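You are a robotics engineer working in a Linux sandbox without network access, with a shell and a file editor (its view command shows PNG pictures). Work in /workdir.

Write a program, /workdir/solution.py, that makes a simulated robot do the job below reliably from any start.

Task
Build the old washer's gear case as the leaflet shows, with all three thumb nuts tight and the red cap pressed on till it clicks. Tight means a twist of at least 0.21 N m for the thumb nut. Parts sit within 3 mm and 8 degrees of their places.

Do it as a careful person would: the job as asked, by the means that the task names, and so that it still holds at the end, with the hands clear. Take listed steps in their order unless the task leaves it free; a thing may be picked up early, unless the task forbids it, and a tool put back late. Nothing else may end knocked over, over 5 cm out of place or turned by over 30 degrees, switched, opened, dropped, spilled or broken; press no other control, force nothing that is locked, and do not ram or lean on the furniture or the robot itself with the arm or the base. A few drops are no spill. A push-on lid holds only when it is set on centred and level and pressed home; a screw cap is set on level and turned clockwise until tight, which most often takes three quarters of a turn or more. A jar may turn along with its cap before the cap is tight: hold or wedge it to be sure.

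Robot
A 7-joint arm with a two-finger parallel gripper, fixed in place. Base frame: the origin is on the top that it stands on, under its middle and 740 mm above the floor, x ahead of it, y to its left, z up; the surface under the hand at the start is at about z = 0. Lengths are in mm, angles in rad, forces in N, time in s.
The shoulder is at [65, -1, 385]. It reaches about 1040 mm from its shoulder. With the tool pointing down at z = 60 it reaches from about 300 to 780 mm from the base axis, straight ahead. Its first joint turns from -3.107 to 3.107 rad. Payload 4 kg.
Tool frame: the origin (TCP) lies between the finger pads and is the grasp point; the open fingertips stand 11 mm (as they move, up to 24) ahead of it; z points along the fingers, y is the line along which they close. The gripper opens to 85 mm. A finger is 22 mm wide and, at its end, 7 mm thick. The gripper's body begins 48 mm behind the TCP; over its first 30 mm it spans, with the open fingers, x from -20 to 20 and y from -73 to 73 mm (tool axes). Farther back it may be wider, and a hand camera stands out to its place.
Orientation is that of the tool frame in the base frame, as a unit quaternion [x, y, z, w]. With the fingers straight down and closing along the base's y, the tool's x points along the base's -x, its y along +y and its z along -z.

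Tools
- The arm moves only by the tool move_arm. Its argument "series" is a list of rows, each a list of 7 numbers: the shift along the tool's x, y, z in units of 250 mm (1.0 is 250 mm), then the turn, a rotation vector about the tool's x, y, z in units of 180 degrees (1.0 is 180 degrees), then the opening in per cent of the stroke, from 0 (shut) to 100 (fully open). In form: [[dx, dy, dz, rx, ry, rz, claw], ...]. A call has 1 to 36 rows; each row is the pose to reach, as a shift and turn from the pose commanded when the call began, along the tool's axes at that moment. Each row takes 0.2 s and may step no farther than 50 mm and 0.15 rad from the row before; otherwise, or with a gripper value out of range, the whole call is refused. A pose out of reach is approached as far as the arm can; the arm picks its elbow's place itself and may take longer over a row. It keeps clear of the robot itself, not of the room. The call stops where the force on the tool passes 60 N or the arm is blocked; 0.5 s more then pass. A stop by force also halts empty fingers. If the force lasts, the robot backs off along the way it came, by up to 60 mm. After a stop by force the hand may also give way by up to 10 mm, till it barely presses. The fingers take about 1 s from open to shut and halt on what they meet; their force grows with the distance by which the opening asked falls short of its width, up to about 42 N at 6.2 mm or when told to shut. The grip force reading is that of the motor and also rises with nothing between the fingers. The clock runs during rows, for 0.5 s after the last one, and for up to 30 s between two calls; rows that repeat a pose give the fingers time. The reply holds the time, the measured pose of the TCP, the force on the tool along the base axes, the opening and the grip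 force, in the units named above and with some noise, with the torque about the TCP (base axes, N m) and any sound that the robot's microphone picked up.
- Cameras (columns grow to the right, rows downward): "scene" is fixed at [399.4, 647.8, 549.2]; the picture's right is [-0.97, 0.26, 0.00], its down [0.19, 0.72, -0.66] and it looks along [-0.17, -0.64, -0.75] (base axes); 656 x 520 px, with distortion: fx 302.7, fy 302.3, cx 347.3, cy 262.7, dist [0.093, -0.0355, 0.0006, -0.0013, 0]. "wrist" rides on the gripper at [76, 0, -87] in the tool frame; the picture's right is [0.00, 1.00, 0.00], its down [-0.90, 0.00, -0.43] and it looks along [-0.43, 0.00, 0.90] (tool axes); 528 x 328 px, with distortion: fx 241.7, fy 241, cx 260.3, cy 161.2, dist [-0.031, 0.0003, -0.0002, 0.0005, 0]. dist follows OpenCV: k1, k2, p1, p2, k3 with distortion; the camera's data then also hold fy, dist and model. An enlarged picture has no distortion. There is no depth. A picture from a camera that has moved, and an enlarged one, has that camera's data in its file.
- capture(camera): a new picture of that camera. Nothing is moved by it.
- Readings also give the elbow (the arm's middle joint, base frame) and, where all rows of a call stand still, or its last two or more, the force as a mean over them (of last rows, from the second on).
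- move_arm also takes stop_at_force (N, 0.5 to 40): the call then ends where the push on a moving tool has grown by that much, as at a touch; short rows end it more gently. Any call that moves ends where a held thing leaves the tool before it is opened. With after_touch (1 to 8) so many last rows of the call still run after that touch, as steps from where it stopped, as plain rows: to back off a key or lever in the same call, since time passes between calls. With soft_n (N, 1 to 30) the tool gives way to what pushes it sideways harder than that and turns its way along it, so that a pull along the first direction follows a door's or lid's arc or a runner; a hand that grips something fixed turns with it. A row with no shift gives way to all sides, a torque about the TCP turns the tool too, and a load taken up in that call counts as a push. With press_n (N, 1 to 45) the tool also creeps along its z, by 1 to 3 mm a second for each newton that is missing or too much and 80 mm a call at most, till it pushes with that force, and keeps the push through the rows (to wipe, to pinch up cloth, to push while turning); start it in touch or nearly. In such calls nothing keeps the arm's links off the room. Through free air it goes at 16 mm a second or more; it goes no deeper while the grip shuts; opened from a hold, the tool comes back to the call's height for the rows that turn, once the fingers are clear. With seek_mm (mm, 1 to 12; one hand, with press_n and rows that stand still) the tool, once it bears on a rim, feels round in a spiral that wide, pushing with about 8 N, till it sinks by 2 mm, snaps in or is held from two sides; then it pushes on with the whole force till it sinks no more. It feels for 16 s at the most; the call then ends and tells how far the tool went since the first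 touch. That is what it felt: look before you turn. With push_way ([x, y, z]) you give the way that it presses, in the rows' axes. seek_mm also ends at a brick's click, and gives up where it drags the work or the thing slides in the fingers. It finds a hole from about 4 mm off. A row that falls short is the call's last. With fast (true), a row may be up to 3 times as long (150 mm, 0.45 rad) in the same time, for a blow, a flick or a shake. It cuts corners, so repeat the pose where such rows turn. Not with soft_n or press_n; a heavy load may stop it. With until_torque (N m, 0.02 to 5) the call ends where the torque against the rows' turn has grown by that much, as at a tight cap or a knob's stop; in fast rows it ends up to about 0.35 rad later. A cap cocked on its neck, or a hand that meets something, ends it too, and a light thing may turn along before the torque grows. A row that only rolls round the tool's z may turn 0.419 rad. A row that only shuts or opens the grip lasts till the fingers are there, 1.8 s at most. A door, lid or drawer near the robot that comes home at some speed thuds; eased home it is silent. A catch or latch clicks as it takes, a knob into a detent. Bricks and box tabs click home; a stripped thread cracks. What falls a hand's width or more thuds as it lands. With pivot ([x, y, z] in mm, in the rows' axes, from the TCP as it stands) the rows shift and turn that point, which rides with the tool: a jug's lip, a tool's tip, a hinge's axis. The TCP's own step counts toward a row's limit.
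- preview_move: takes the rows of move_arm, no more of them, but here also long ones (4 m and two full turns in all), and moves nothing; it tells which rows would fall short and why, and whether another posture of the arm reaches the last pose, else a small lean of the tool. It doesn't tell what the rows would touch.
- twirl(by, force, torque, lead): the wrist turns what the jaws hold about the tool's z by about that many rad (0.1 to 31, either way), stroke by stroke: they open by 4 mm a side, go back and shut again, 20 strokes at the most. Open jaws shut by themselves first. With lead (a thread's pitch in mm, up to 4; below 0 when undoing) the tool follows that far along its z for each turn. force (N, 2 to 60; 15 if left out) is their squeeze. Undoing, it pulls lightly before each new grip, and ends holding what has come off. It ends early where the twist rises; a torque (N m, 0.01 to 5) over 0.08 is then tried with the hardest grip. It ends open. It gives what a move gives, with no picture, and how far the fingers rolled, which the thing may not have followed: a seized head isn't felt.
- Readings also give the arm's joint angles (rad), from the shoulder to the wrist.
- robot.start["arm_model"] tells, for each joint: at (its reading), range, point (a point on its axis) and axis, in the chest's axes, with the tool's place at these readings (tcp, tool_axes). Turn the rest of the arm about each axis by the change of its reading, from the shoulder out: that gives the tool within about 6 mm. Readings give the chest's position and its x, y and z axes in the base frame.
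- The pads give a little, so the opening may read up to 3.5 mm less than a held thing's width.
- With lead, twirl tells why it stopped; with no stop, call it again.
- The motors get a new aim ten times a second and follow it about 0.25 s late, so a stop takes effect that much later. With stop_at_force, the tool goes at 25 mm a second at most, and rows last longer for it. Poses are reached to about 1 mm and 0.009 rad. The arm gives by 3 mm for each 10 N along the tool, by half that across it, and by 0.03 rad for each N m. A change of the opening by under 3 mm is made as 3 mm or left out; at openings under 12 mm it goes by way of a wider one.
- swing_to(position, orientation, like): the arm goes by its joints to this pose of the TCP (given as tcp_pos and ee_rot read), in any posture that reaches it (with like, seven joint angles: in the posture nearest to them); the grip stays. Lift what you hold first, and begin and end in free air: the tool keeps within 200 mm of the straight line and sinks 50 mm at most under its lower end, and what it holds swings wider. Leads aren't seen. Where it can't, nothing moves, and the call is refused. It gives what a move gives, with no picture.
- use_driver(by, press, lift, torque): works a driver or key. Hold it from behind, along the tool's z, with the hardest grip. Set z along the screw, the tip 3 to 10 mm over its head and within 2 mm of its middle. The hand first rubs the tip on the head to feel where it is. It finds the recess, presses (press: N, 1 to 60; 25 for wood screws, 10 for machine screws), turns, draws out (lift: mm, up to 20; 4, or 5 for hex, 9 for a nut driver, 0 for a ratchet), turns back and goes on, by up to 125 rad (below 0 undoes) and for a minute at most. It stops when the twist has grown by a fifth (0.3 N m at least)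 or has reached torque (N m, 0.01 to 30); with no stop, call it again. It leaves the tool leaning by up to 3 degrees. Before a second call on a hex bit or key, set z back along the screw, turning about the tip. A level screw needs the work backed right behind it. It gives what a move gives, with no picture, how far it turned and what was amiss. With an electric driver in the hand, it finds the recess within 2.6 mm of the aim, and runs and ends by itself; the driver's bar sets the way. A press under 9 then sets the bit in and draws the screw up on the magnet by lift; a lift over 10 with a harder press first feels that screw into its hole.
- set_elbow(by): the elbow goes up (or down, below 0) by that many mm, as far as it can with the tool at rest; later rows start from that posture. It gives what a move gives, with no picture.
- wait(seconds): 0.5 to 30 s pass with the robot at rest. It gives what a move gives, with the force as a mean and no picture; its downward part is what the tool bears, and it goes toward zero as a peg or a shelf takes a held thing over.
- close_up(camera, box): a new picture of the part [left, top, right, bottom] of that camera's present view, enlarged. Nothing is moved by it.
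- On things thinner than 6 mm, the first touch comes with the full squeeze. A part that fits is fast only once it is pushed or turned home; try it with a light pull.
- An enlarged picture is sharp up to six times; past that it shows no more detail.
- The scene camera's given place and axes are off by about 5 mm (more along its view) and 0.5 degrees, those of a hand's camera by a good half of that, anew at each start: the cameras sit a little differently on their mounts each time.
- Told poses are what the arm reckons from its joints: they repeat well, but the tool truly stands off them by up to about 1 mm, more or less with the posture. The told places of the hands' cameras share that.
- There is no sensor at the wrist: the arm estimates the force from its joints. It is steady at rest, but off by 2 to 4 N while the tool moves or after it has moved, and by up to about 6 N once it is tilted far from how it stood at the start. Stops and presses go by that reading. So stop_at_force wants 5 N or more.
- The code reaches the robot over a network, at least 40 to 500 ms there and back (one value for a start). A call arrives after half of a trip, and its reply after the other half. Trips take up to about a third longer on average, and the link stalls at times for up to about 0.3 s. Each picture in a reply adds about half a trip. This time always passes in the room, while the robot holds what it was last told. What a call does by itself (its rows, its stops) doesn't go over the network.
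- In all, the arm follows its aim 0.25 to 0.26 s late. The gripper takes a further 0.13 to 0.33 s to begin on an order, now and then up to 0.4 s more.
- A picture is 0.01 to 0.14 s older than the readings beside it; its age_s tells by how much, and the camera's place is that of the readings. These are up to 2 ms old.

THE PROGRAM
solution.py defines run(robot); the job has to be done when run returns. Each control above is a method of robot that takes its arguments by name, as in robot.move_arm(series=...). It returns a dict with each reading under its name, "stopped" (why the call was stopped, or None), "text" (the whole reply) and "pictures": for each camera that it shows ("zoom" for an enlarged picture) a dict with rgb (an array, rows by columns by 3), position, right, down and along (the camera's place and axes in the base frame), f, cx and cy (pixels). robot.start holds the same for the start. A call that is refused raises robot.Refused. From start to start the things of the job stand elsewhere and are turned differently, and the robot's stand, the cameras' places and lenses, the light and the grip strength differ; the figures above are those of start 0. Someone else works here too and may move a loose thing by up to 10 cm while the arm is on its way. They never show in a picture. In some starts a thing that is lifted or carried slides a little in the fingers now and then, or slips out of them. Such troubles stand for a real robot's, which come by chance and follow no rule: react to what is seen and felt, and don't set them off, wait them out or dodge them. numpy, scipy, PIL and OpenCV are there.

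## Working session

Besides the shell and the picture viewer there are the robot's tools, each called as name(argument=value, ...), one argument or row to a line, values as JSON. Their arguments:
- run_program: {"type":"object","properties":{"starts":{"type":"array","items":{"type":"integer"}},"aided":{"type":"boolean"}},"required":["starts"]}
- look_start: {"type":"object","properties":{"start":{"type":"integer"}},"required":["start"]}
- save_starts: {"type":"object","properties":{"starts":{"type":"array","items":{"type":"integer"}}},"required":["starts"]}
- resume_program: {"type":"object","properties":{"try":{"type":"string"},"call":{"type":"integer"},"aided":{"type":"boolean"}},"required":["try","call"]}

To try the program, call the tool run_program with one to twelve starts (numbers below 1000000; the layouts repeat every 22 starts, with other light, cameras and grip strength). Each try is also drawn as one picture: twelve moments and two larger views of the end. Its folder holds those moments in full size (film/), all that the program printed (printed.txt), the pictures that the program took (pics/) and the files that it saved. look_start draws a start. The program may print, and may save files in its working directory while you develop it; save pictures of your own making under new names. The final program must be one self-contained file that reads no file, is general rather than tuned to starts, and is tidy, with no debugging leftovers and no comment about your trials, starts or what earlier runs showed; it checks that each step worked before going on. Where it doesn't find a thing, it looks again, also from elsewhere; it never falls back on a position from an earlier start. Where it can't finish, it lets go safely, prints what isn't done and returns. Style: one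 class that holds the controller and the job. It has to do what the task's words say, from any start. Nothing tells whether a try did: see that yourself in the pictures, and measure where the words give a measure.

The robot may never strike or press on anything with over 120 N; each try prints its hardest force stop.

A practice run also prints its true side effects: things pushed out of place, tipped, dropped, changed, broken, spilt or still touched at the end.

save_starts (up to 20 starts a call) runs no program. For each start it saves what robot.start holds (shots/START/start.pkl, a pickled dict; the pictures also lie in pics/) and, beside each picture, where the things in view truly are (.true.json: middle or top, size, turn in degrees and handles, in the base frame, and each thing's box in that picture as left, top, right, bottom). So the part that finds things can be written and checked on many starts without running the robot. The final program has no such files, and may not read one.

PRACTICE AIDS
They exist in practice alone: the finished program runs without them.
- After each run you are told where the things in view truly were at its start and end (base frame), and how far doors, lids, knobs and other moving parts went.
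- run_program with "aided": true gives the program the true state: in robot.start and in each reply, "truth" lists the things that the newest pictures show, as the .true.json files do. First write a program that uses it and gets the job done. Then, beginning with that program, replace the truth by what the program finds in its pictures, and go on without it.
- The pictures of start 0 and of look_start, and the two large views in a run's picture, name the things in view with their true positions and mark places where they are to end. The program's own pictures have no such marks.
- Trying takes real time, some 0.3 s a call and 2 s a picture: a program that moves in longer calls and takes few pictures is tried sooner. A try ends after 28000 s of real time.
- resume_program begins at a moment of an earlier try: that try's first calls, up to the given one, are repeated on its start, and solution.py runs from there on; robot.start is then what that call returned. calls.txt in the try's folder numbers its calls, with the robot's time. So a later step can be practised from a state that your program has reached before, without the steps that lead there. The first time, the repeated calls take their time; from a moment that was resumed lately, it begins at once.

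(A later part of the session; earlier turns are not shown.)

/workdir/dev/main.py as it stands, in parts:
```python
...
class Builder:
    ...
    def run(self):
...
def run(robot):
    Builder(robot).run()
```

run_program(
  starts=[13212,13214,13215,13216,13217,13218,13219,13220,13221,15400,15401,15402],
)

```text
start 13212: the program ran to its end; ended at 1224 s after 795 calls; force stops 0; side effects: none; picture: runs/040_start13212/film.png
truly, at the start (base frame, mm): thrust bearing middle [478.0, 472.0, 20.0], turned -180.0 degrees; thrust bearing middle [528.0, 472.0, 20.0], turned -180.0 degrees; flanged bush middle [485.0, 415.0, 26.0], turned -180.0 degrees; planet gear middle [215.0, 465.0, 21.0], turned -180.0 degrees; flanged bush middle [540.0, 415.0, 26.0], turned -180.0 degrees; planet gear middle [153.0, 465.0, 21.0], turned -180.0 degrees; flanged bush middle [595.0, 415.0, 26.0], turned -180.0 degrees; planet gear middle [91.0, 465.0, 21.0], turned -180.0 degrees; flanged bush middle [650.0, 415.0, 26.0], turned -180.0 degrees; planet gear middle [29.0, 465.0, 21.0], turned -180.0 degrees; sun gear shaft middle [485.0, 340.0, 51.0], turned -180.0 degrees; ring gear middle [615.0, 298.0, 27.0], turned -180.0 degrees; gear case cover middle [160.0, 303.0, 19.0], turned 180.0 degrees; shaft seal middle [25.0, 270.0, 20.0], turned -180.0 degrees; belt pulley middle [28.0, 345.0, 16.0], turned -180.0 degrees; thumb nut middle [585.0, 472.0, 16.0], turned -180.0 degrees
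truly, at the end (base frame, mm): ring gear middle [351.0, 346.0, 41.0], turned -134.0 degrees; gear case cover middle [351.0, 333.0, 70.0], turned 180.0 degrees; belt pulley middle [351.0, 345.0, 99.0], turned 180.0 degrees; thumb nut middle [412.0, 381.0, 73.0], turned 175.0 degrees; thumb nut middle [289.0, 382.0, 73.0], turned -156.0 degrees; thumb nut middle [350.0, 275.0, 73.0], turned 173.0 degrees; shaft cap middle [351.0, 346.0, 116.0], turned 180.0 degrees; gear case base middle [351.0, 346.0, 45.0], turned 180.0 degrees; green work board middle [350.0, 360.0, 9.0], turned 180.0 degrees; leaflet middle [429.0, 82.0, 133.0], turned -177.0 degrees
The gear case is built: the thumb nuts are tight and the cap has clicked.

start 13214: the program ran to its end; ended at 1337 s after 841 calls; force stops 0; side effects: none; picture: runs/040_start13214/film.png
truly, at the start (base frame, mm): thrust bearing middle [478.0, 472.0, 20.0], turned -180.0 degrees; thrust bearing middle [528.0, 472.0, 20.0], turned -180.0 degrees; flanged bush middle [485.0, 415.0, 26.0], turned -180.0 degrees; planet gear middle [215.0, 465.0, 21.0], turned -180.0 degrees; flanged bush middle [540.0, 415.0, 26.0], turned -180.0 degrees; planet gear middle [153.0, 465.0, 21.0], turned -180.0 degrees; flanged bush middle [595.0, 415.0, 26.0], turned -180.0 degrees; planet gear middle [91.0, 465.0, 21.0], turned -180.0 degrees; flanged bush middle [650.0, 415.0, 26.0], turned -180.0 degrees; planet gear middle [29.0, 465.0, 21.0], turned -180.0 degrees; sun gear shaft middle [485.0, 340.0, 51.0], turned -180.0 degrees; ring gear middle [615.0, 298.0, 27.0], turned -180.0 degrees; gear case cover middle [160.0, 303.0, 19.0], turned 180.0 degrees; shaft seal middle [25.0, 270.0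, 20.0], turned -180.0 degrees; belt pulley middle [28.0, 345.0, 16.0], turned -180.0 degrees; thumb nut middle [585.0, 472.0, 16.0], turned -180.0 degrees
truly, at the end (base frame, mm): ring gear middle [351.0, 346.0, 41.0], turned -135.0 degrees; gear case cover middle [350.0, 334.0, 70.0], turned 180.0 degrees; belt pulley middle [351.0, 346.0, 99.0], turned 180.0 degrees; thumb nut middle [413.0, 381.0, 73.0], turned 176.0 degrees; thumb nut middle [290.0, 381.0, 73.0], turned -155.0 degrees; thumb nut middle [351.0, 275.0, 73.0], turned -177.0 degrees; shaft cap middle [351.0, 346.0, 116.0], turned 180.0 degrees; gear case base middle [351.0, 346.0, 45.0], turned 180.0 degrees; green work board middle [350.0, 360.0, 9.0], turned 180.0 degrees; leaflet middle [341.0, 69.0, 133.0], turned -178.0 degrees
bush: stopped in row 14: the held thing left the tool; the commanded pose is now the measured one
bush: stopped in row 6: the held thing left the tool; the commanded pose is now the measured one
The gear case is built: the thumb nuts are tight and the cap has clicked.

start 13215: the program ran to its end; ended at 1177 s after 821 calls; force stops 0; side effects: none; picture: runs/040_start13215/film.png
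truly, at the start (base frame, mm): thrust bearing middle [478.0, 472.0, 20.0], turned -180.0 degrees; thrust bearing middle [528.0, 472.0, 20.0], turned -180.0 degrees; flanged bush middle [485.0, 415.0, 26.0], turned -180.0 degrees; planet gear middle [215.0, 465.0, 21.0], turned -180.0 degrees; flanged bush middle [540.0, 415.0, 26.0], turned -180.0 degrees; planet gear middle [153.0, 465.0, 21.0], turned -180.0 degrees; flanged bush middle [595.0, 415.0, 26.0], turned -180.0 degrees; planet gear middle [91.0, 465.0, 21.0], turned -180.0 degrees; flanged bush middle [650.0, 415.0, 26.0], turned -180.0 degrees; planet gear middle [29.0, 465.0, 21.0], turned -180.0 degrees; sun gear shaft middle [485.0, 340.0, 51.0], turned -180.0 degrees; ring gear middle [615.0, 298.0, 27.0], turned -180.0 degrees; gear case cover middle [160.0, 303.0, 19.0], turned 180.0 degrees; shaft seal middle [25.0, 270.0, 20.0], turned -180.0 degrees; belt pulley middle [28.0, 345.0, 16.0], turned -180.0 degrees; thumb nut middle [585.0, 472.0, 16.0], turned -180.0 degrees
truly, at the end (base frame, mm): ring gear middle [351.0, 346.0, 41.0], turned -135.0 degrees; gear case cover middle [351.0, 333.0, 70.0], turned 180.0 degrees; belt pulley middle [351.0, 346.0, 99.0], turned -179.0 degrees; thumb nut middle [412.0, 381.0, 73.0], turned 103.0 degrees; thumb nut middle [289.0, 381.0, 73.0], turned -154.0 degrees; thumb nut middle [350.0, 275.0, 73.0], turned 176.0 degrees; shaft cap middle [351.0, 345.0, 116.0], turned 166.0 degrees; gear case base middle [351.0, 346.0, 45.0], turned 180.0 degrees; green work board middle [350.0, 360.0, 9.0], turned 180.0 degrees; leaflet middle [434.0, 74.0, 133.0], turned -174.0 degrees
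The gear case is built: the thumb nuts are tight and the cap has clicked.

start 13216: the program ran to its end; ended at 1144 s after 794 calls; force stops 0; side effects: none; picture: runs/040_start13216/film.png
truly, at the start (base frame, mm): thrust bearing middle [478.0, 472.0, 20.0], turned -180.0 degrees; thrust bearing middle [528.0, 472.0, 20.0], turned -180.0 degrees; flanged bush middle [485.0, 415.0, 26.0], turned -180.0 degrees; planet gear middle [215.0, 465.0, 21.0], turned -180.0 degrees; flanged bush middle [540.0, 415.0, 26.0], turned -180.0 degrees; planet gear middle [153.0, 465.0, 21.0], turned -180.0 degrees; flanged bush middle [595.0, 415.0, 26.0], turned -180.0 degrees; planet gear middle [91.0, 465.0, 21.0], turned -180.0 degrees; flanged bush middle [650.0, 415.0, 26.0], turned -180.0 degrees; sun gear shaft middle [485.0, 340.0, 51.0], turned -180.0 degrees; ring gear middle [615.0, 298.0, 27.0], turned -180.0 degrees; gear case cover middle [160.0, 303.0, 19.0], turned 180.0 degrees; belt pulley middle [28.0, 345.0, 16.0], turned -180.0 degrees; thumb nut middle [585.0, 472.0, 16.0], turned -180.0 degrees; thumb nut middle [635.0, 472.0, 16.0], turned -180.0 degrees; thumb nut middle [685.0, 472.0, 16.0], turned -180.0 degrees
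truly, at the end (base frame, mm): ring gear middle [352.0, 346.0, 41.0], turned -136.0 degrees; gear case cover middle [351.0, 334.0, 70.0], turned 180.0 degrees; belt pulley middle [351.0, 346.0, 99.0], turned 179.0 degrees; thumb nut middle [413.0, 381.0, 73.0], turned 87.0 degrees; thumb nut middle [290.0, 382.0, 73.0], turned -161.0 degrees; thumb nut middle [351.0, 275.0, 73.0], turned 176.0 degrees; shaft cap middle [351.0, 346.0, 116.0], turned 179.0 degrees; gear case base middle [351.0, 346.0, 45.0], turned 180.0 degrees; green work board middle [350.0, 360.0, 9.0], turned 180.0 degrees; leaflet middle [379.0, 63.0, 133.0], turned -175.0 degrees
bearing: stopped in row 1: the held thing left the tool; the commanded pose is now the measured one
The gear case is built: the thumb nuts are tight and the cap has clicked.

start 13217: the program ran to its end; ended at 1397 s after 775 calls; force stops 0; side effects: none; picture: runs/040_start13217/film.png
truly, at the start (base frame, mm): thrust bearing middle [478.0, 472.0, 20.0], turned -180.0 degrees; thrust bearing middle [528.0, 472.0, 20.0], turned -180.0 degrees; flanged bush middle [485.0, 415.0, 26.0], turned -180.0 degrees; planet gear middle [215.0, 465.0, 21.0], turned -180.0 degrees; flanged bush middle [540.0, 415.0, 26.0], turned -180.0 degrees; planet gear middle [153.0, 465.0, 21.0], turned -180.0 degrees; flanged bush middle [595.0, 415.0, 26.0], turned -180.0 degrees; planet gear middle [91.0, 465.0, 21.0], turned -180.0 degrees; flanged bush middle [650.0, 415.0, 26.0], turned -180.0 degrees; planet gear middle [29.0, 465.0, 21.0], turned -180.0 degrees; sun gear shaft middle [485.0, 340.0, 51.0], turned -180.0 degrees; ring gear middle [615.0, 298.0, 27.0], turned -180.0 degrees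; gear case cover middle [160.0, 303.0, 19.0], turned 180.0 degrees; shaft seal middle [25.0, 270.0, 20.0], turned -180.0 degrees; belt pulley middle [28.0, 345.0, 16.0], turned -180.0 degrees; thumb nut middle [585.0, 472.0, 16.0], turned -180.0 degrees
truly, at the end (base frame, mm): ring gear middle [351.0, 347.0, 41.0], turned -135.0 degrees; gear case cover middle [350.0, 335.0, 70.0], turned 180.0 degrees; belt pulley middle [351.0, 346.0, 99.0], turned 180.0 degrees; thumb nut middle [412.0, 381.0, 73.0], turned 96.0 degrees; thumb nut middle [289.0, 382.0, 73.0], turned -162.0 degrees; thumb nut middle [350.0, 275.0, 73.0], turned 175.0 degrees; shaft cap middle [351.0, 347.0, 116.0], turned -180.0 degrees; gear case base middle [351.0, 346.0, 45.0], turned 180.0 degrees; green work board middle [350.0, 360.0, 9.0], turned 180.0 degrees; leaflet middle [372.0, 67.0, 133.0], turned -177.0 degrees
The gear case is built: the thumb nuts are tight and the cap has clicked.

start 13218: the program ran to its end; ended at 1374 s after 822 calls; force stops 0; side effects: none; picture: runs/040_start13218/film.png
truly, at the start (base frame, mm): thrust bearing middle [478.0, 472.0, 20.0], turned -180.0 degrees; thrust bearing middle [528.0, 472.0, 20.0], turned -180.0 degrees; flanged bush middle [485.0, 415.0, 26.0], turned -180.0 degrees; planet gear middle [215.0, 465.0, 21.0], turned -180.0 degrees; flanged bush middle [540.0, 415.0, 26.0], turned -180.0 degrees; planet gear middle [153.0, 465.0, 21.0], turned -180.0 degrees; flanged bush middle [595.0, 415.0, 26.0], turned -180.0 degrees; planet gear middle [91.0, 465.0, 21.0], turned -180.0 degrees; flanged bush middle [650.0, 415.0, 26.0], turned -180.0 degrees; planet gear middle [29.0, 465.0, 21.0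], turned -180.0 degrees; sun gear shaft middle [485.0, 340.0, 51.0], turned -180.0 degrees; ring gear middle [615.0, 298.0, 27.0], turned -180.0 degrees; gear case cover middle [160.0, 303.0, 19.0], turned 180.0 degrees; shaft seal middle [25.0, 270.0, 20.0], turned -180.0 degrees; belt pulley middle [28.0, 345.0, 16.0], turned -180.0 degrees; thumb nut middle [585.0, 472.0, 16.0], turned -180.0 degrees
truly, at the end (base frame, mm): ring gear middle [350.0, 346.0, 41.0], turned -135.0 degrees; gear case cover middle [350.0, 334.0, 70.0], turned 180.0 degrees; belt pulley middle [351.0, 346.0, 99.0], turned -180.0 degrees; thumb nut middle [412.0, 382.0, 73.0], turned 172.0 degrees; thumb nut middle [289.0, 382.0, 73.0], turned -168.0 degrees; thumb nut middle [350.0, 275.0, 73.0], turned 176.0 degrees; shaft cap middle [351.0, 346.0, 116.0], turned 180.0 degrees; gear case base middle [351.0, 346.0, 45.0], turned 180.0 degrees; green work board middle [350.0, 361.0, 9.0], turned 180.0 degrees; leaflet middle [389.0, 64.0, 133.0], turned -173.0 degrees
bearing: stopped in row 1: the held thing left the tool; the commanded pose is now the measured one
The gear case is built: the thumb nuts are tight and the cap has clicked.

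start 13219: the program ran to its end; ended at 1353 s after 876 calls; force stops 0; side effects: none; picture: runs/040_start13219/film.png
truly, at the start (base frame, mm): thrust bearing middle [478.0, 472.0, 20.0], turned -180.0 degrees; thrust bearing middle [528.0, 472.0, 20.0], turned -180.0 degrees; flanged bush middle [485.0, 415.0, 26.0], turned -180.0 degrees; planet gear middle [215.0, 465.0, 21.0], turned -180.0 degrees; flanged bush middle [540.0, 415.0, 26.0], turned -180.0 degrees; planet gear middle [153.0, 465.0, 21.0], turned -180.0 degrees; flanged bush middle [595.0, 415.0, 26.0], turned -180.0 degrees; planet gear middle [91.0, 465.0, 21.0], turned -180.0 degrees; flanged bush middle [650.0, 415.0, 26.0], turned -180.0 degrees; planet gear middle [29.0, 465.0, 21.0], turned -180.0 degrees; sun gear shaft middle [485.0, 340.0, 51.0], turned -180.0 degrees; ring gear middle [615.0, 298.0, 27.0], turned -180.0 degrees; gear case cover middle [160.0, 303.0, 19.0], turned 180.0 degrees; shaft seal middle [25.0, 270.0, 20.0], turned -180.0 degrees; belt pulley middle [28.0, 345.0, 16.0], turned -180.0 degrees; thumb nut middle [585.0, 472.0, 16.0], turned -180.0 degrees
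truly, at the end (base frame, mm): ring gear middle [350.0, 346.0, 41.0], turned -135.0 degrees; gear case cover middle [351.0, 334.0, 70.0], turned 180.0 degrees; belt pulley middle [350.0, 346.0, 99.0], turned -180.0 degrees; thumb nut middle [412.0, 381.0, 73.0], turned 121.0 degrees; thumb nut middle [289.0, 382.0, 73.0], turned -112.0 degrees; thumb nut middle [351.0, 275.0, 73.0], turned 173.0 degrees; shaft cap middle [351.0, 346.0, 116.0], turned 180.0 degrees; gear case base middle [351.0, 346.0, 45.0], turned 180.0 degrees; green work board middle [350.0, 360.0, 9.0], turned 180.0 degrees; leaflet middle [341.0, 68.0, 133.0], turned 172.0 degrees
bush: stopped in row 5: the held thing left the tool; the commanded pose is now the measured one
bush: stopped in row 7: the held thing left the tool; the commanded pose is now the measured one
sun: stopped in row 4: the held thing left the tool; the commanded pose is now the measured one
sun: stopped in row 7: the held thing left the tool; the commanded pose is now the measured one
bearing: stopped in row 1: the held thing left the tool; the commanded pose is now the measured one
nut: it is no longer where it was
The gear case is built: the thumb nuts are tight and the cap has clicked.

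start 13220: the program ran to its end; ended at 1119 s after 784 calls; force stops 0; side effects: none; picture: runs/040_start13220/film.png
truly, at the start (base frame, mm): thrust bearing middle [478.0, 472.0, 20.0], turned -180.0 degrees; thrust bearing middle [528.0, 472.0, 20.0], turned -180.0 degrees; flanged bush middle [485.0, 415.0, 26.0], turned -180.0 degrees; planet gear middle [215.0, 465.0, 21.0], turned -180.0 degrees; flanged bush middle [540.0, 415.0, 26.0], turned -180.0 degrees; planet gear middle [153.0, 465.0, 21.0], turned -180.0 degrees; flanged bush middle [595.0, 415.0, 26.0], turned -180.0 degrees; planet gear middle [91.0, 465.0, 21.0], turned -180.0 degrees; flanged bush middle [650.0, 415.0, 26.0], turned -180.0 degrees; planet gear middle [29.0, 465.0, 21.0], turned -180.0 degrees; sun gear shaft middle [485.0, 340.0, 51.0], turned -180.0 degrees; ring gear middle [615.0, 298.0, 27.0], turned -180.0 degrees; gear case cover middle [160.0, 303.0, 19.0], turned 180.0 degrees; shaft seal middle [25.0, 270.0, 20.0], turned -180.0 degrees; belt pulley middle [28.0, 345.0, 16.0], turned -180.0 degrees; thumb nut middle [585.0, 472.0, 16.0], turned -180.0 degrees
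truly, at the end (base frame, mm): ring gear middle [352.0, 346.0, 41.0], turned -136.0 degrees; gear case cover middle [352.0, 334.0, 70.0], turned 180.0 degrees; belt pulley middle [352.0, 346.0, 99.0], turned -180.0 degrees; thumb nut middle [413.0, 381.0, 73.0], turned 171.0 degrees; thumb nut middle [290.0, 381.0, 73.0], turned -161.0 degrees; thumb nut middle [351.0, 275.0, 73.0], turned 175.0 degrees; shaft cap middle [352.0, 346.0, 116.0], turned -180.0 degrees; gear case base middle [351.0, 346.0, 45.0], turned 180.0 degrees; green work board middle [350.0, 360.0, 9.0], turned 180.0 degrees; leaflet middle [472.0, 93.0, 133.0], turned -180.0 degrees
planet: it is no longer where it was
The gear case is built: the thumb nuts are tight and the cap has clicked.

start 13221: the program ran to its end; ended at 1301 s after 787 calls; force stops 0; side effects: none; picture: runs/040_start13221/film.png
truly, at the start (base frame, mm): thrust bearing middle [478.0, 472.0, 20.0], turned -180.0 degrees; thrust bearing middle [528.0, 472.0, 20.0], turned -180.0 degrees; flanged bush middle [485.0, 415.0, 26.0], turned -180.0 degrees; planet gear middle [215.0, 465.0, 21.0], turned -180.0 degrees; flanged bush middle [540.0, 415.0, 26.0], turned -180.0 degrees; planet gear middle [153.0, 465.0, 21.0], turned -180.0 degrees; flanged bush middle [595.0, 415.0, 26.0], turned -180.0 degrees; planet gear middle [91.0, 465.0, 21.0], turned -180.0 degrees; flanged bush middle [650.0, 415.0, 26.0], turned -180.0 degrees; planet gear middle [29.0, 465.0, 21.0], turned -180.0 degrees; sun gear shaft middle [485.0, 340.0, 51.0], turned -180.0 degrees; ring gear middle [615.0, 298.0, 27.0], turned -180.0 degrees; gear case cover middle [160.0, 303.0, 19.0], turned 180.0 degrees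; shaft seal middle [25.0, 270.0, 20.0], turned -180.0 degrees; belt pulley middle [28.0, 345.0, 16.0], turned -180.0 degrees; thumb nut middle [585.0, 472.0, 16.0], turned -180.0 degrees
truly, at the end (base frame, mm): ring gear middle [350.0, 346.0, 41.0], turned -136.0 degrees; gear case cover middle [350.0, 334.0, 70.0], turned 180.0 degrees; belt pulley middle [350.0, 346.0, 99.0], turned 180.0 degrees; thumb nut middle [412.0, 381.0, 73.0], turned 97.0 degrees; thumb nut middle [289.0, 382.0, 73.0], turned -101.0 degrees; thumb nut middle [350.0, 275.0, 73.0], turned 176.0 degrees; shaft cap middle [350.0, 346.0, 116.0], turned -180.0 degrees; gear case base middle [350.0, 346.0, 45.0], turned 180.0 degrees; green work board middle [350.0, 360.0, 9.0], turned 180.0 degrees; leaflet middle [394.0, 73.0, 133.0], turned -177.0 degrees
seal: stopped in row 1: the held thing left the tool; the commanded pose is now the measured one
The gear case is built: the thumb nuts are tight and the cap has clicked.

start 15400: the program ran to its end; ended at 1204 s after 805 calls; force stops 1, the hardest at 60 N; side effects: none; picture: runs/040_start15400/film.png
truly, at the start (base frame, mm): thrust bearing middle [478.0, 472.0, 20.0], turned -180.0 degrees; thrust bearing middle [528.0, 472.0, 20.0], turned -180.0 degrees; flanged bush middle [485.0, 415.0, 26.0], turned -180.0 degrees; planet gear middle [215.0, 465.0, 21.0], turned -180.0 degrees; flanged bush middle [540.0, 415.0, 26.0], turned -180.0 degrees; planet gear middle [153.0, 465.0, 21.0], turned -180.0 degrees; flanged bush middle [595.0, 415.0, 26.0], turned -180.0 degrees; planet gear middle [91.0, 465.0, 21.0], turned -180.0 degrees; flanged bush middle [650.0, 415.0, 26.0], turned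 -180.0 degrees; planet gear middle [29.0, 465.0, 21.0], turned -180.0 degrees; sun gear shaft middle [485.0, 340.0, 51.0], turned -180.0 degrees; ring gear middle [615.0, 298.0, 27.0], turned -180.0 degrees; gear case cover middle [160.0, 303.0, 19.0], turned 180.0 degrees; shaft seal middle [25.0, 270.0, 20.0], turned -180.0 degrees; belt pulley middle [28.0, 345.0, 16.0], turned -180.0 degrees; thumb nut middle [585.0, 472.0, 16.0], turned -180.0 degrees
truly, at the end (base frame, mm): ring gear middle [351.0, 347.0, 41.0], turned -135.0 degrees; gear case cover middle [350.0, 334.0, 70.0], turned 180.0 degrees; belt pulley middle [351.0, 347.0, 99.0], turned -180.0 degrees; thumb nut middle [413.0, 381.0, 73.0], turned 103.0 degrees; thumb nut middle [290.0, 382.0, 73.0], turned -162.0 degrees; thumb nut middle [351.0, 275.0, 73.0], turned 172.0 degrees; shaft cap middle [351.0, 346.0, 116.0], turned -180.0 degrees; gear case base middle [351.0, 346.0, 45.0], turned 180.0 degrees; green work board middle [350.0, 360.0, 9.0], turned 180.0 degrees; leaflet middle [413.0, 81.0, 133.0], turned 175.0 degrees
bearing: stopped in row 1: the force on the tool passed its limit at 60 N (the readings are from after the stop); the commanded pose is now the measured one
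bearing: stopped in row 1: the held thing left the tool; the commanded pose is now the measured one
The gear case is built: the thumb nuts are tight and the cap has clicked.

start 15401: the program ran to its end; ended at 1122 s after 788 calls; force stops 0; side effects: none; picture: runs/040_start15401/film.png
truly, at the start (base frame, mm): thrust bearing middle [478.0, 472.0, 20.0], turned -180.0 degrees; thrust bearing middle [528.0, 472.0, 20.0], turned -180.0 degrees; flanged bush middle [485.0, 415.0, 26.0], turned -180.0 degrees; planet gear middle [215.0, 465.0, 21.0], turned -180.0 degrees; flanged bush middle [540.0, 415.0, 26.0], turned -180.0 degrees; planet gear middle [153.0, 465.0, 21.0], turned -180.0 degrees; flanged bush middle [595.0, 415.0, 26.0], turned -180.0 degrees; planet gear middle [91.0, 465.0, 21.0], turned -180.0 degrees; flanged bush middle [650.0, 415.0, 26.0], turned -180.0 degrees; planet gear middle [29.0, 465.0, 21.0], turned -180.0 degrees; sun gear shaft middle [485.0, 340.0, 51.0], turned -180.0 degrees; ring gear middle [615.0, 298.0, 27.0], turned -180.0 degrees; gear case cover middle [160.0, 303.0, 19.0], turned 180.0 degrees; shaft seal middle [25.0, 270.0, 20.0], turned -180.0 degrees; belt pulley middle [28.0, 345.0, 16.0], turned -180.0 degrees; thumb nut middle [585.0, 472.0, 16.0], turned -180.0 degrees
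truly, at the end (base frame, mm): ring gear middle [351.0, 346.0, 41.0], turned -134.0 degrees; gear case cover middle [351.0, 333.0, 70.0], turned 180.0 degrees; belt pulley middle [351.0, 345.0, 99.0], turned 180.0 degrees; thumb nut middle [413.0, 381.0, 73.0], turned 161.0 degrees; thumb nut middle [290.0, 381.0, 73.0], turned -107.0 degrees; thumb nut middle [351.0, 274.0, 73.0], turned 178.0 degrees; shaft cap middle [351.0, 345.0, 116.0], turned -180.0 degrees; gear case base middle [351.0, 345.0, 45.0], turned 180.0 degrees; green work board middle [350.0, 360.0, 9.0], turned 180.0 degrees; leaflet middle [378.0, 93.0, 133.0], turned 179.0 degrees
planet: it is no longer where it was
The gear case is built: the thumb nuts are tight and the cap has clicked.

start 15402: the program ran to its end; ended at 1254 s after 827 calls; force stops 0; side effects: none; picture: runs/040_start15402/film.png
truly, at the start (base frame, mm): thrust bearing middle [478.0, 472.0, 20.0], turned -180.0 degrees; thrust bearing middle [528.0, 472.0, 20.0], turned -180.0 degrees; flanged bush middle [485.0, 415.0, 26.0], turned -180.0 degrees; planet gear middle [215.0, 465.0, 21.0], turned -180.0 degrees; flanged bush middle [540.0, 415.0, 26.0], turned -180.0 degrees; planet gear middle [153.0, 465.0, 21.0], turned -180.0 degrees; flanged bush middle [595.0, 415.0, 26.0], turned -180.0 degrees; planet gear middle [91.0, 465.0, 21.0], turned -180.0 degrees; flanged bush middle [650.0, 415.0, 26.0], turned -180.0 degrees; planet gear middle [29.0, 465.0, 21.0], turned -180.0 degrees; sun gear shaft middle [485.0, 340.0, 51.0], turned -180.0 degrees; ring gear middle [615.0, 298.0, 27.0], turned -180.0 degrees; gear case cover middle [160.0, 303.0, 19.0], turned 180.0 degrees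; shaft seal middle [25.0, 270.0, 20.0], turned -180.0 degrees; belt pulley middle [28.0, 345.0, 16.0], turned -180.0 degrees; thumb nut middle [585.0, 472.0, 16.0], turned -180.0 degrees
truly, at the end (base frame, mm): ring gear middle [350.0, 346.0, 41.0], turned -135.0 degrees; gear case cover middle [350.0, 335.0, 70.0], turned -180.0 degrees; belt pulley middle [351.0, 347.0, 99.0], turned 177.0 degrees; thumb nut middle [412.0, 382.0, 73.0], turned 100.0 degrees; thumb nut middle [289.0, 382.0, 73.0], turned -162.0 degrees; thumb nut middle [350.0, 275.0, 73.0], turned 166.0 degrees; shaft cap middle [350.0, 347.0, 116.0], turned 179.0 degrees; gear case base middle [350.0, 346.0, 45.0], turned 180.0 degrees; green work board middle [350.0, 361.0, 9.0], turned 180.0 degrees; leaflet middle [380.0, 74.0, 133.0], turned -178.0 degrees
bearing: stopped in row 9: the held thing left the tool; the commanded pose is now the measured one
bearing: stopped in row 1: the held thing left the tool; the commanded pose is now the measured one
bush: stopped in row 8: the held thing left the tool; the commanded pose is now the measured one
The gear case is built: the thumb nuts are tight and the cap has clicked.
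```

```bash
cd /workdir && cat dev/pl.py dev/ends.py; sed -n 1,12p runs/040_start13212/calls.txt; python dev/ends.py 040; cp /tmp/a.png /tmp/ends040.png
```

```text
import sys
from PIL import Image, ImageDraw
cols,W=int(sys.argv[1]),int(sys.argv[2]); items=[(a.split(':')[0],int(n)) for a in sys.argv[3:] for n in a.split(':')[1].split(',')]
H=W*328//528
M=Image.new('RGB',(W*cols,H*((len(items)+cols-1)//cols)))
for i,(r,n) in enumerate(items):
    im=Image.open(f'/workdir/runs/{r}/pics/{n:03d}_zoom.png').convert('RGB').resize((W,H),Image.LANCZOS)
    ImageDraw.Draw(im).text((4,4),f'{r} {n}',fill='yellow'); M.paste(im,(i%cols*W,i//cols*H))
M.save('/tmp/a.png')
import sys,glob
from PIL import Image, ImageDraw
ds=sorted(glob.glob(f'/workdir/runs/{sys.argv[1]}_*'))
W,H=400,300
M=Image.new('RGB',(W*4,H*((len(ds)+3)//4)))
for i,d in enumerate(ds):
    im=Image.open(d+'/film.png').crop((60,620,580,1000)).resize((W,H),Image.LANCZOS)
    ImageDraw.Draw(im).text((4,4),d.split('/')[-1],fill='yellow')
    M.paste(im,(i%4*W,i//4*H))
M.save('/tmp/a.png')
1 3.6 s move_arm
2 6.5 s move_arm
3 6.7 s close_up
4 9.7 s move_arm
5 9.9 s close_up
6 12.9 s move_arm
7 13.1 s close_up
8 18.0 s move_arm
9 18.2 s close_up
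10 21.7 s move_arm
11 21.9 s close_up
12 25.3 s move_arm
```

View /tmp/ends040.png

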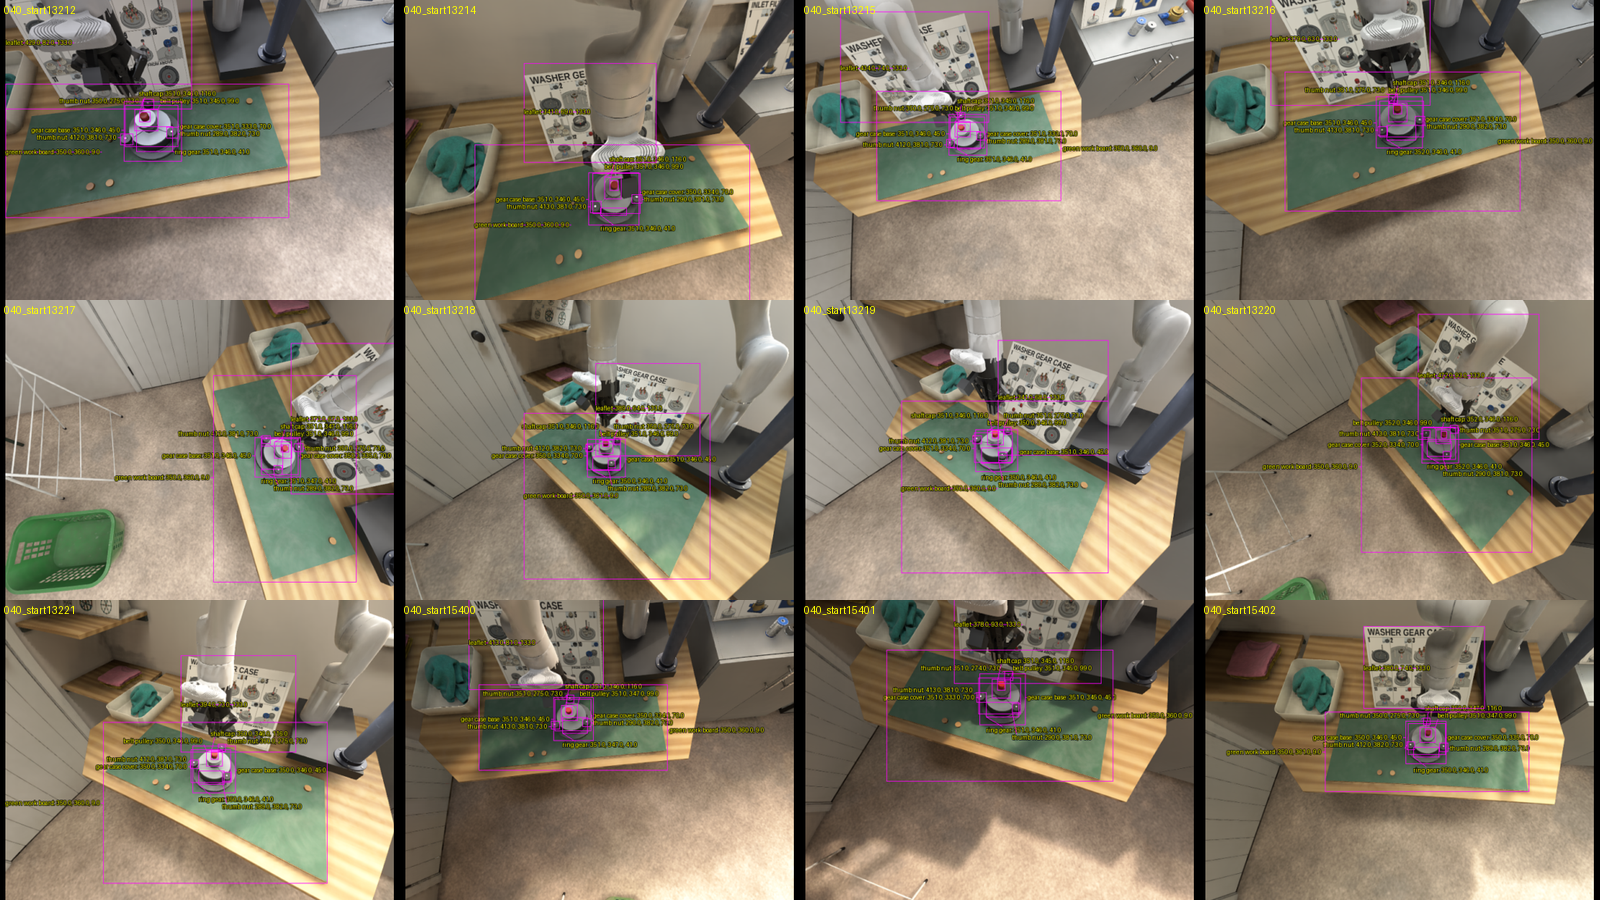

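```bash
cd /workdir && cat > dev/inside.py <<'EOF'
import sys,glob,os,subprocess,numpy as np
back=int(sys.argv[2]) if len(sys.argv)>2 else 13
args=[]
for d in sorted(glob.glob(f'/workdir/runs/{sys.argv[1]}_*')):
    ns=sorted(int(os.path.basename(f).split('_')[0]) for f in glob.glob(d+'/pics/*zoom.png'))
    k=int(np.diff(ns).argmax())
    args.append(f'{os.path.basename(d)}:{ns[k-back]}')
print(args)
subprocess.run(['python','/workdir/dev/pl.py','3','528',*args])
EOF
python dev/inside.py 040 12
```

```text
['040_start13212:354', '040_start13214:403', '040_start13215:365', '040_start13216:352', '040_start13217:333', '040_start13218:384', '040_start13219:448', '040_start13220:337', '040_start13221:333', '040_start15400:363', '040_start15401:345', '040_start15402:386']
```

View /tmp/a.png

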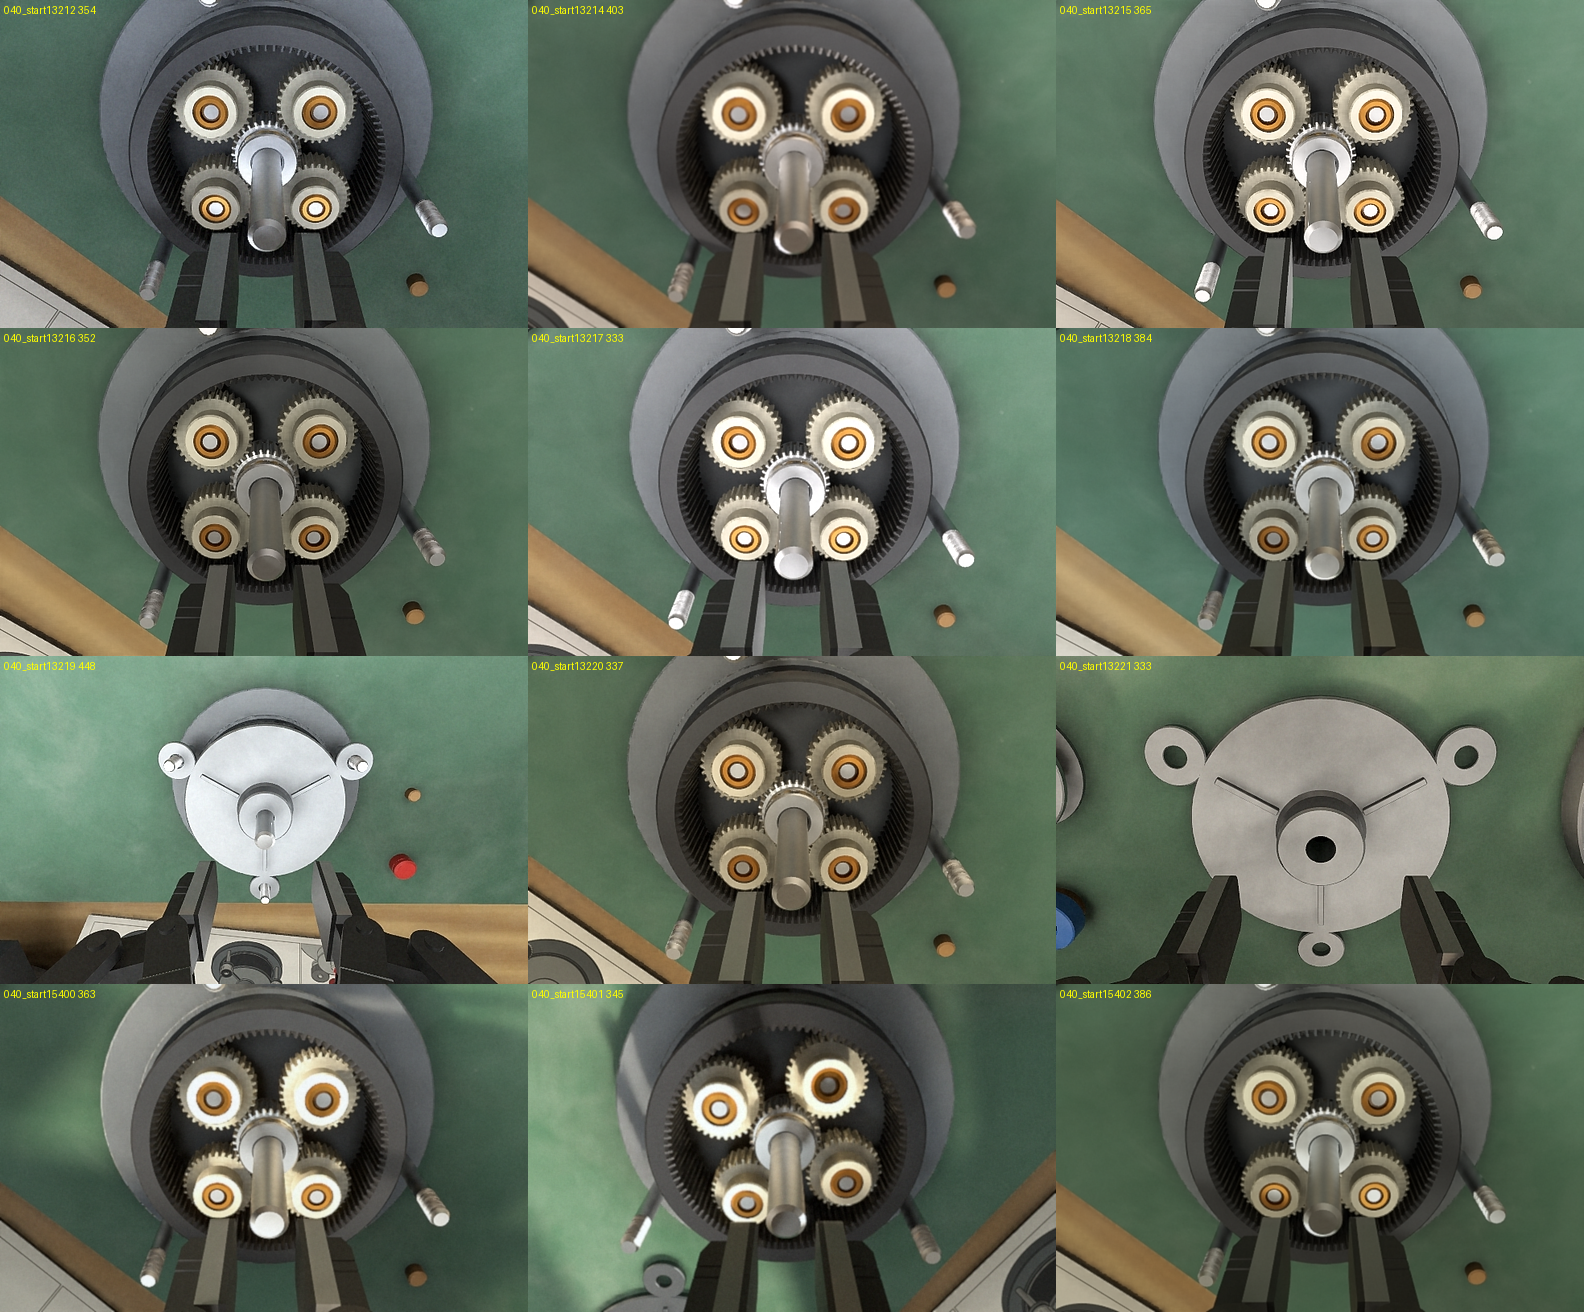

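```bash
cd /workdir && ls runs/040_start13219/pics | grep zoom.png | tr '\n' ' ' | sed 's/_zoom.png//g'; echo; ls runs/040_start13221/pics | grep zoom.png | tr '\n' ' '| sed 's/_zoom.png//g'; echo;  ls runs/040_start15400/pics | grep zoom.png | tr '\n' ' '| sed 's/_zoom.png//g'; echo; grep -v "move_arm$\|close_up$" runs/040_start15400/calls.txt | head -30; ls runs/040_start15400
```

```text
004 006 009 011 014 016 019 029 036 048 062 065 071 084 086 093 104 107 115 117 125 136 138 146 149 154 166 168 170 176 190 201 203 205 207 213 226 228 230 232 237 248 250 252 255 260 273 275 277 285 287 294 297 298 300 301 309 323 328 338 341 346 356 371 386 402 413 415 420 431 433 438 448 451 452 454 456 461 472 474 481 492 494 500 511 861 866 876 890 892 897 908 910 915 925 937 
004 006 009 012 014 017 019 029 035 048 064 066 073 085 088 094 106 108 114 126 128 134 145 147 149 155 169 171 173 175 181 192 194 196 198 204 221 224 226 228 233 246 249 251 256 267 269 274 285 300 313 315 320 331 333 338 349 351 357 368 370 376 382 393 396 401 412 763 768 779 791 801 803 808 819 821 826 836 847 
004 006 009 012 014 017 019 029 036 048 064 076 079 085 097 100 106 118 120 126 137 140 145 157 159 161 167 178 180 182 184 190 205 207 209 212 217 231 242 244 246 248 254 267 269 271 276 287 289 295 305 320 333 345 347 353 363 366 371 381 384 389 400 403 408 419 422 427 438 791 796 807 821 823 828 838 840 845 856 866 
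441 667.1 s set_elbow
calls.txt
film
film.png
pics
printed.txt
solution.py
```

```bash
cd /workdir && python dev/pl.py 3 528 040_start13219:431 040_start13221:331 040_start15400:289,295,305,320,333,345,347
```

```text
(no output)
```

View /tmp/a.png

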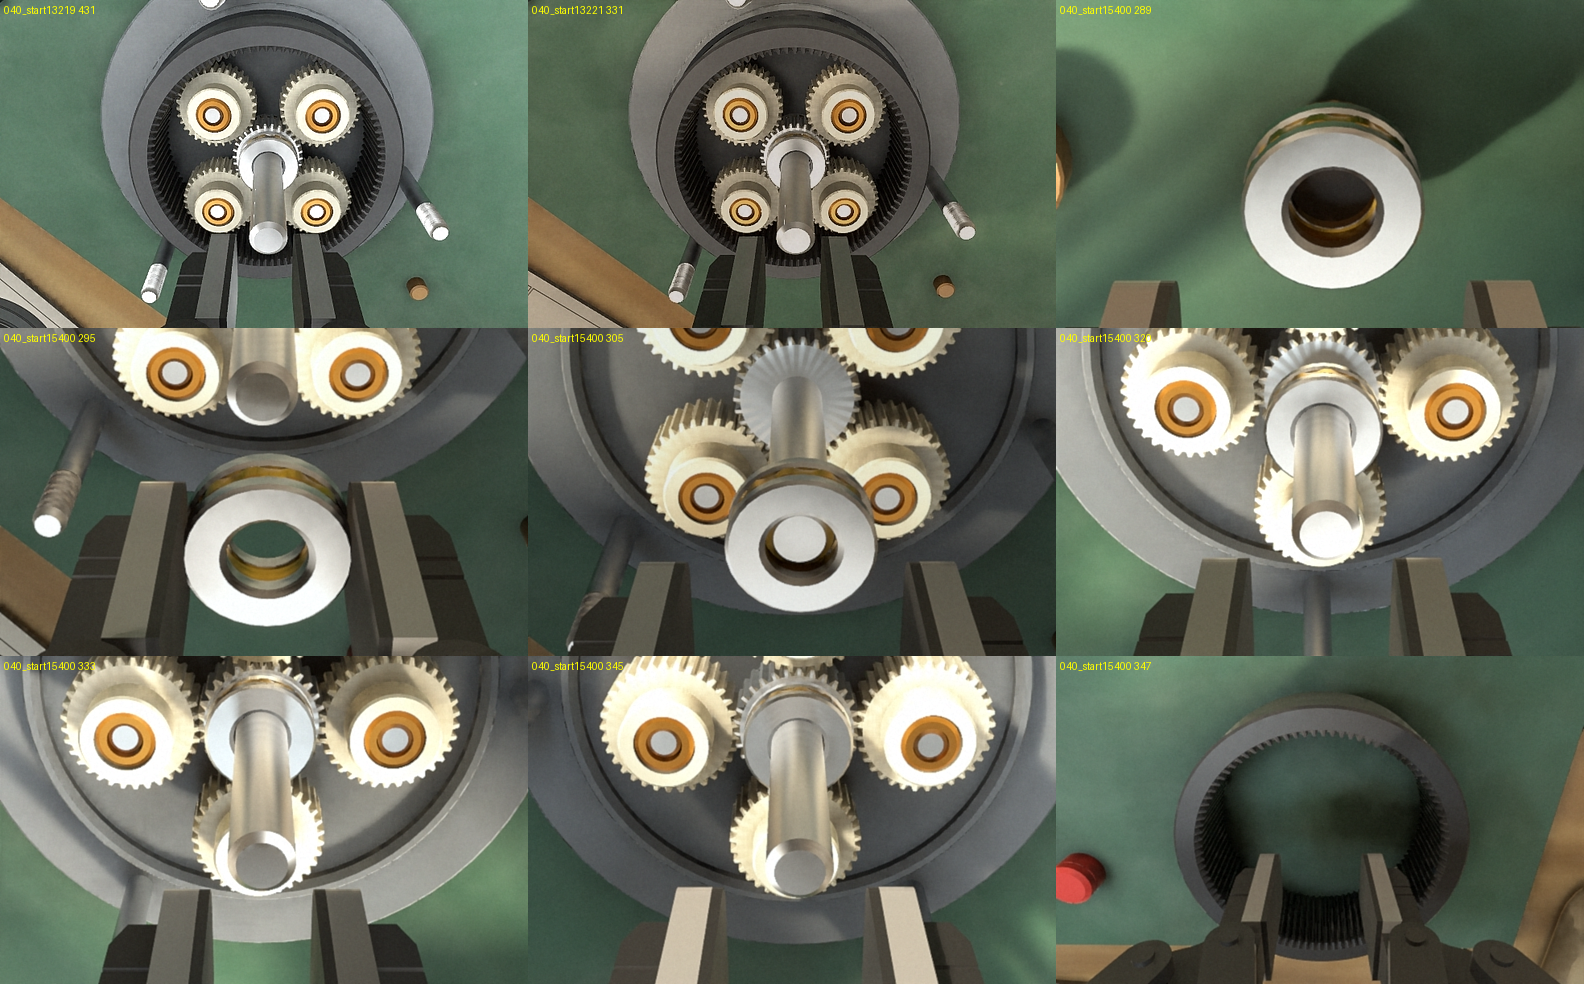

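run_program(
  starts=[5,11,13],
)

```text
start 5: the simulator could not run this start; take another

start 11: the simulator could not run this start; take another

start 13: the simulator could not run this start; take another
```

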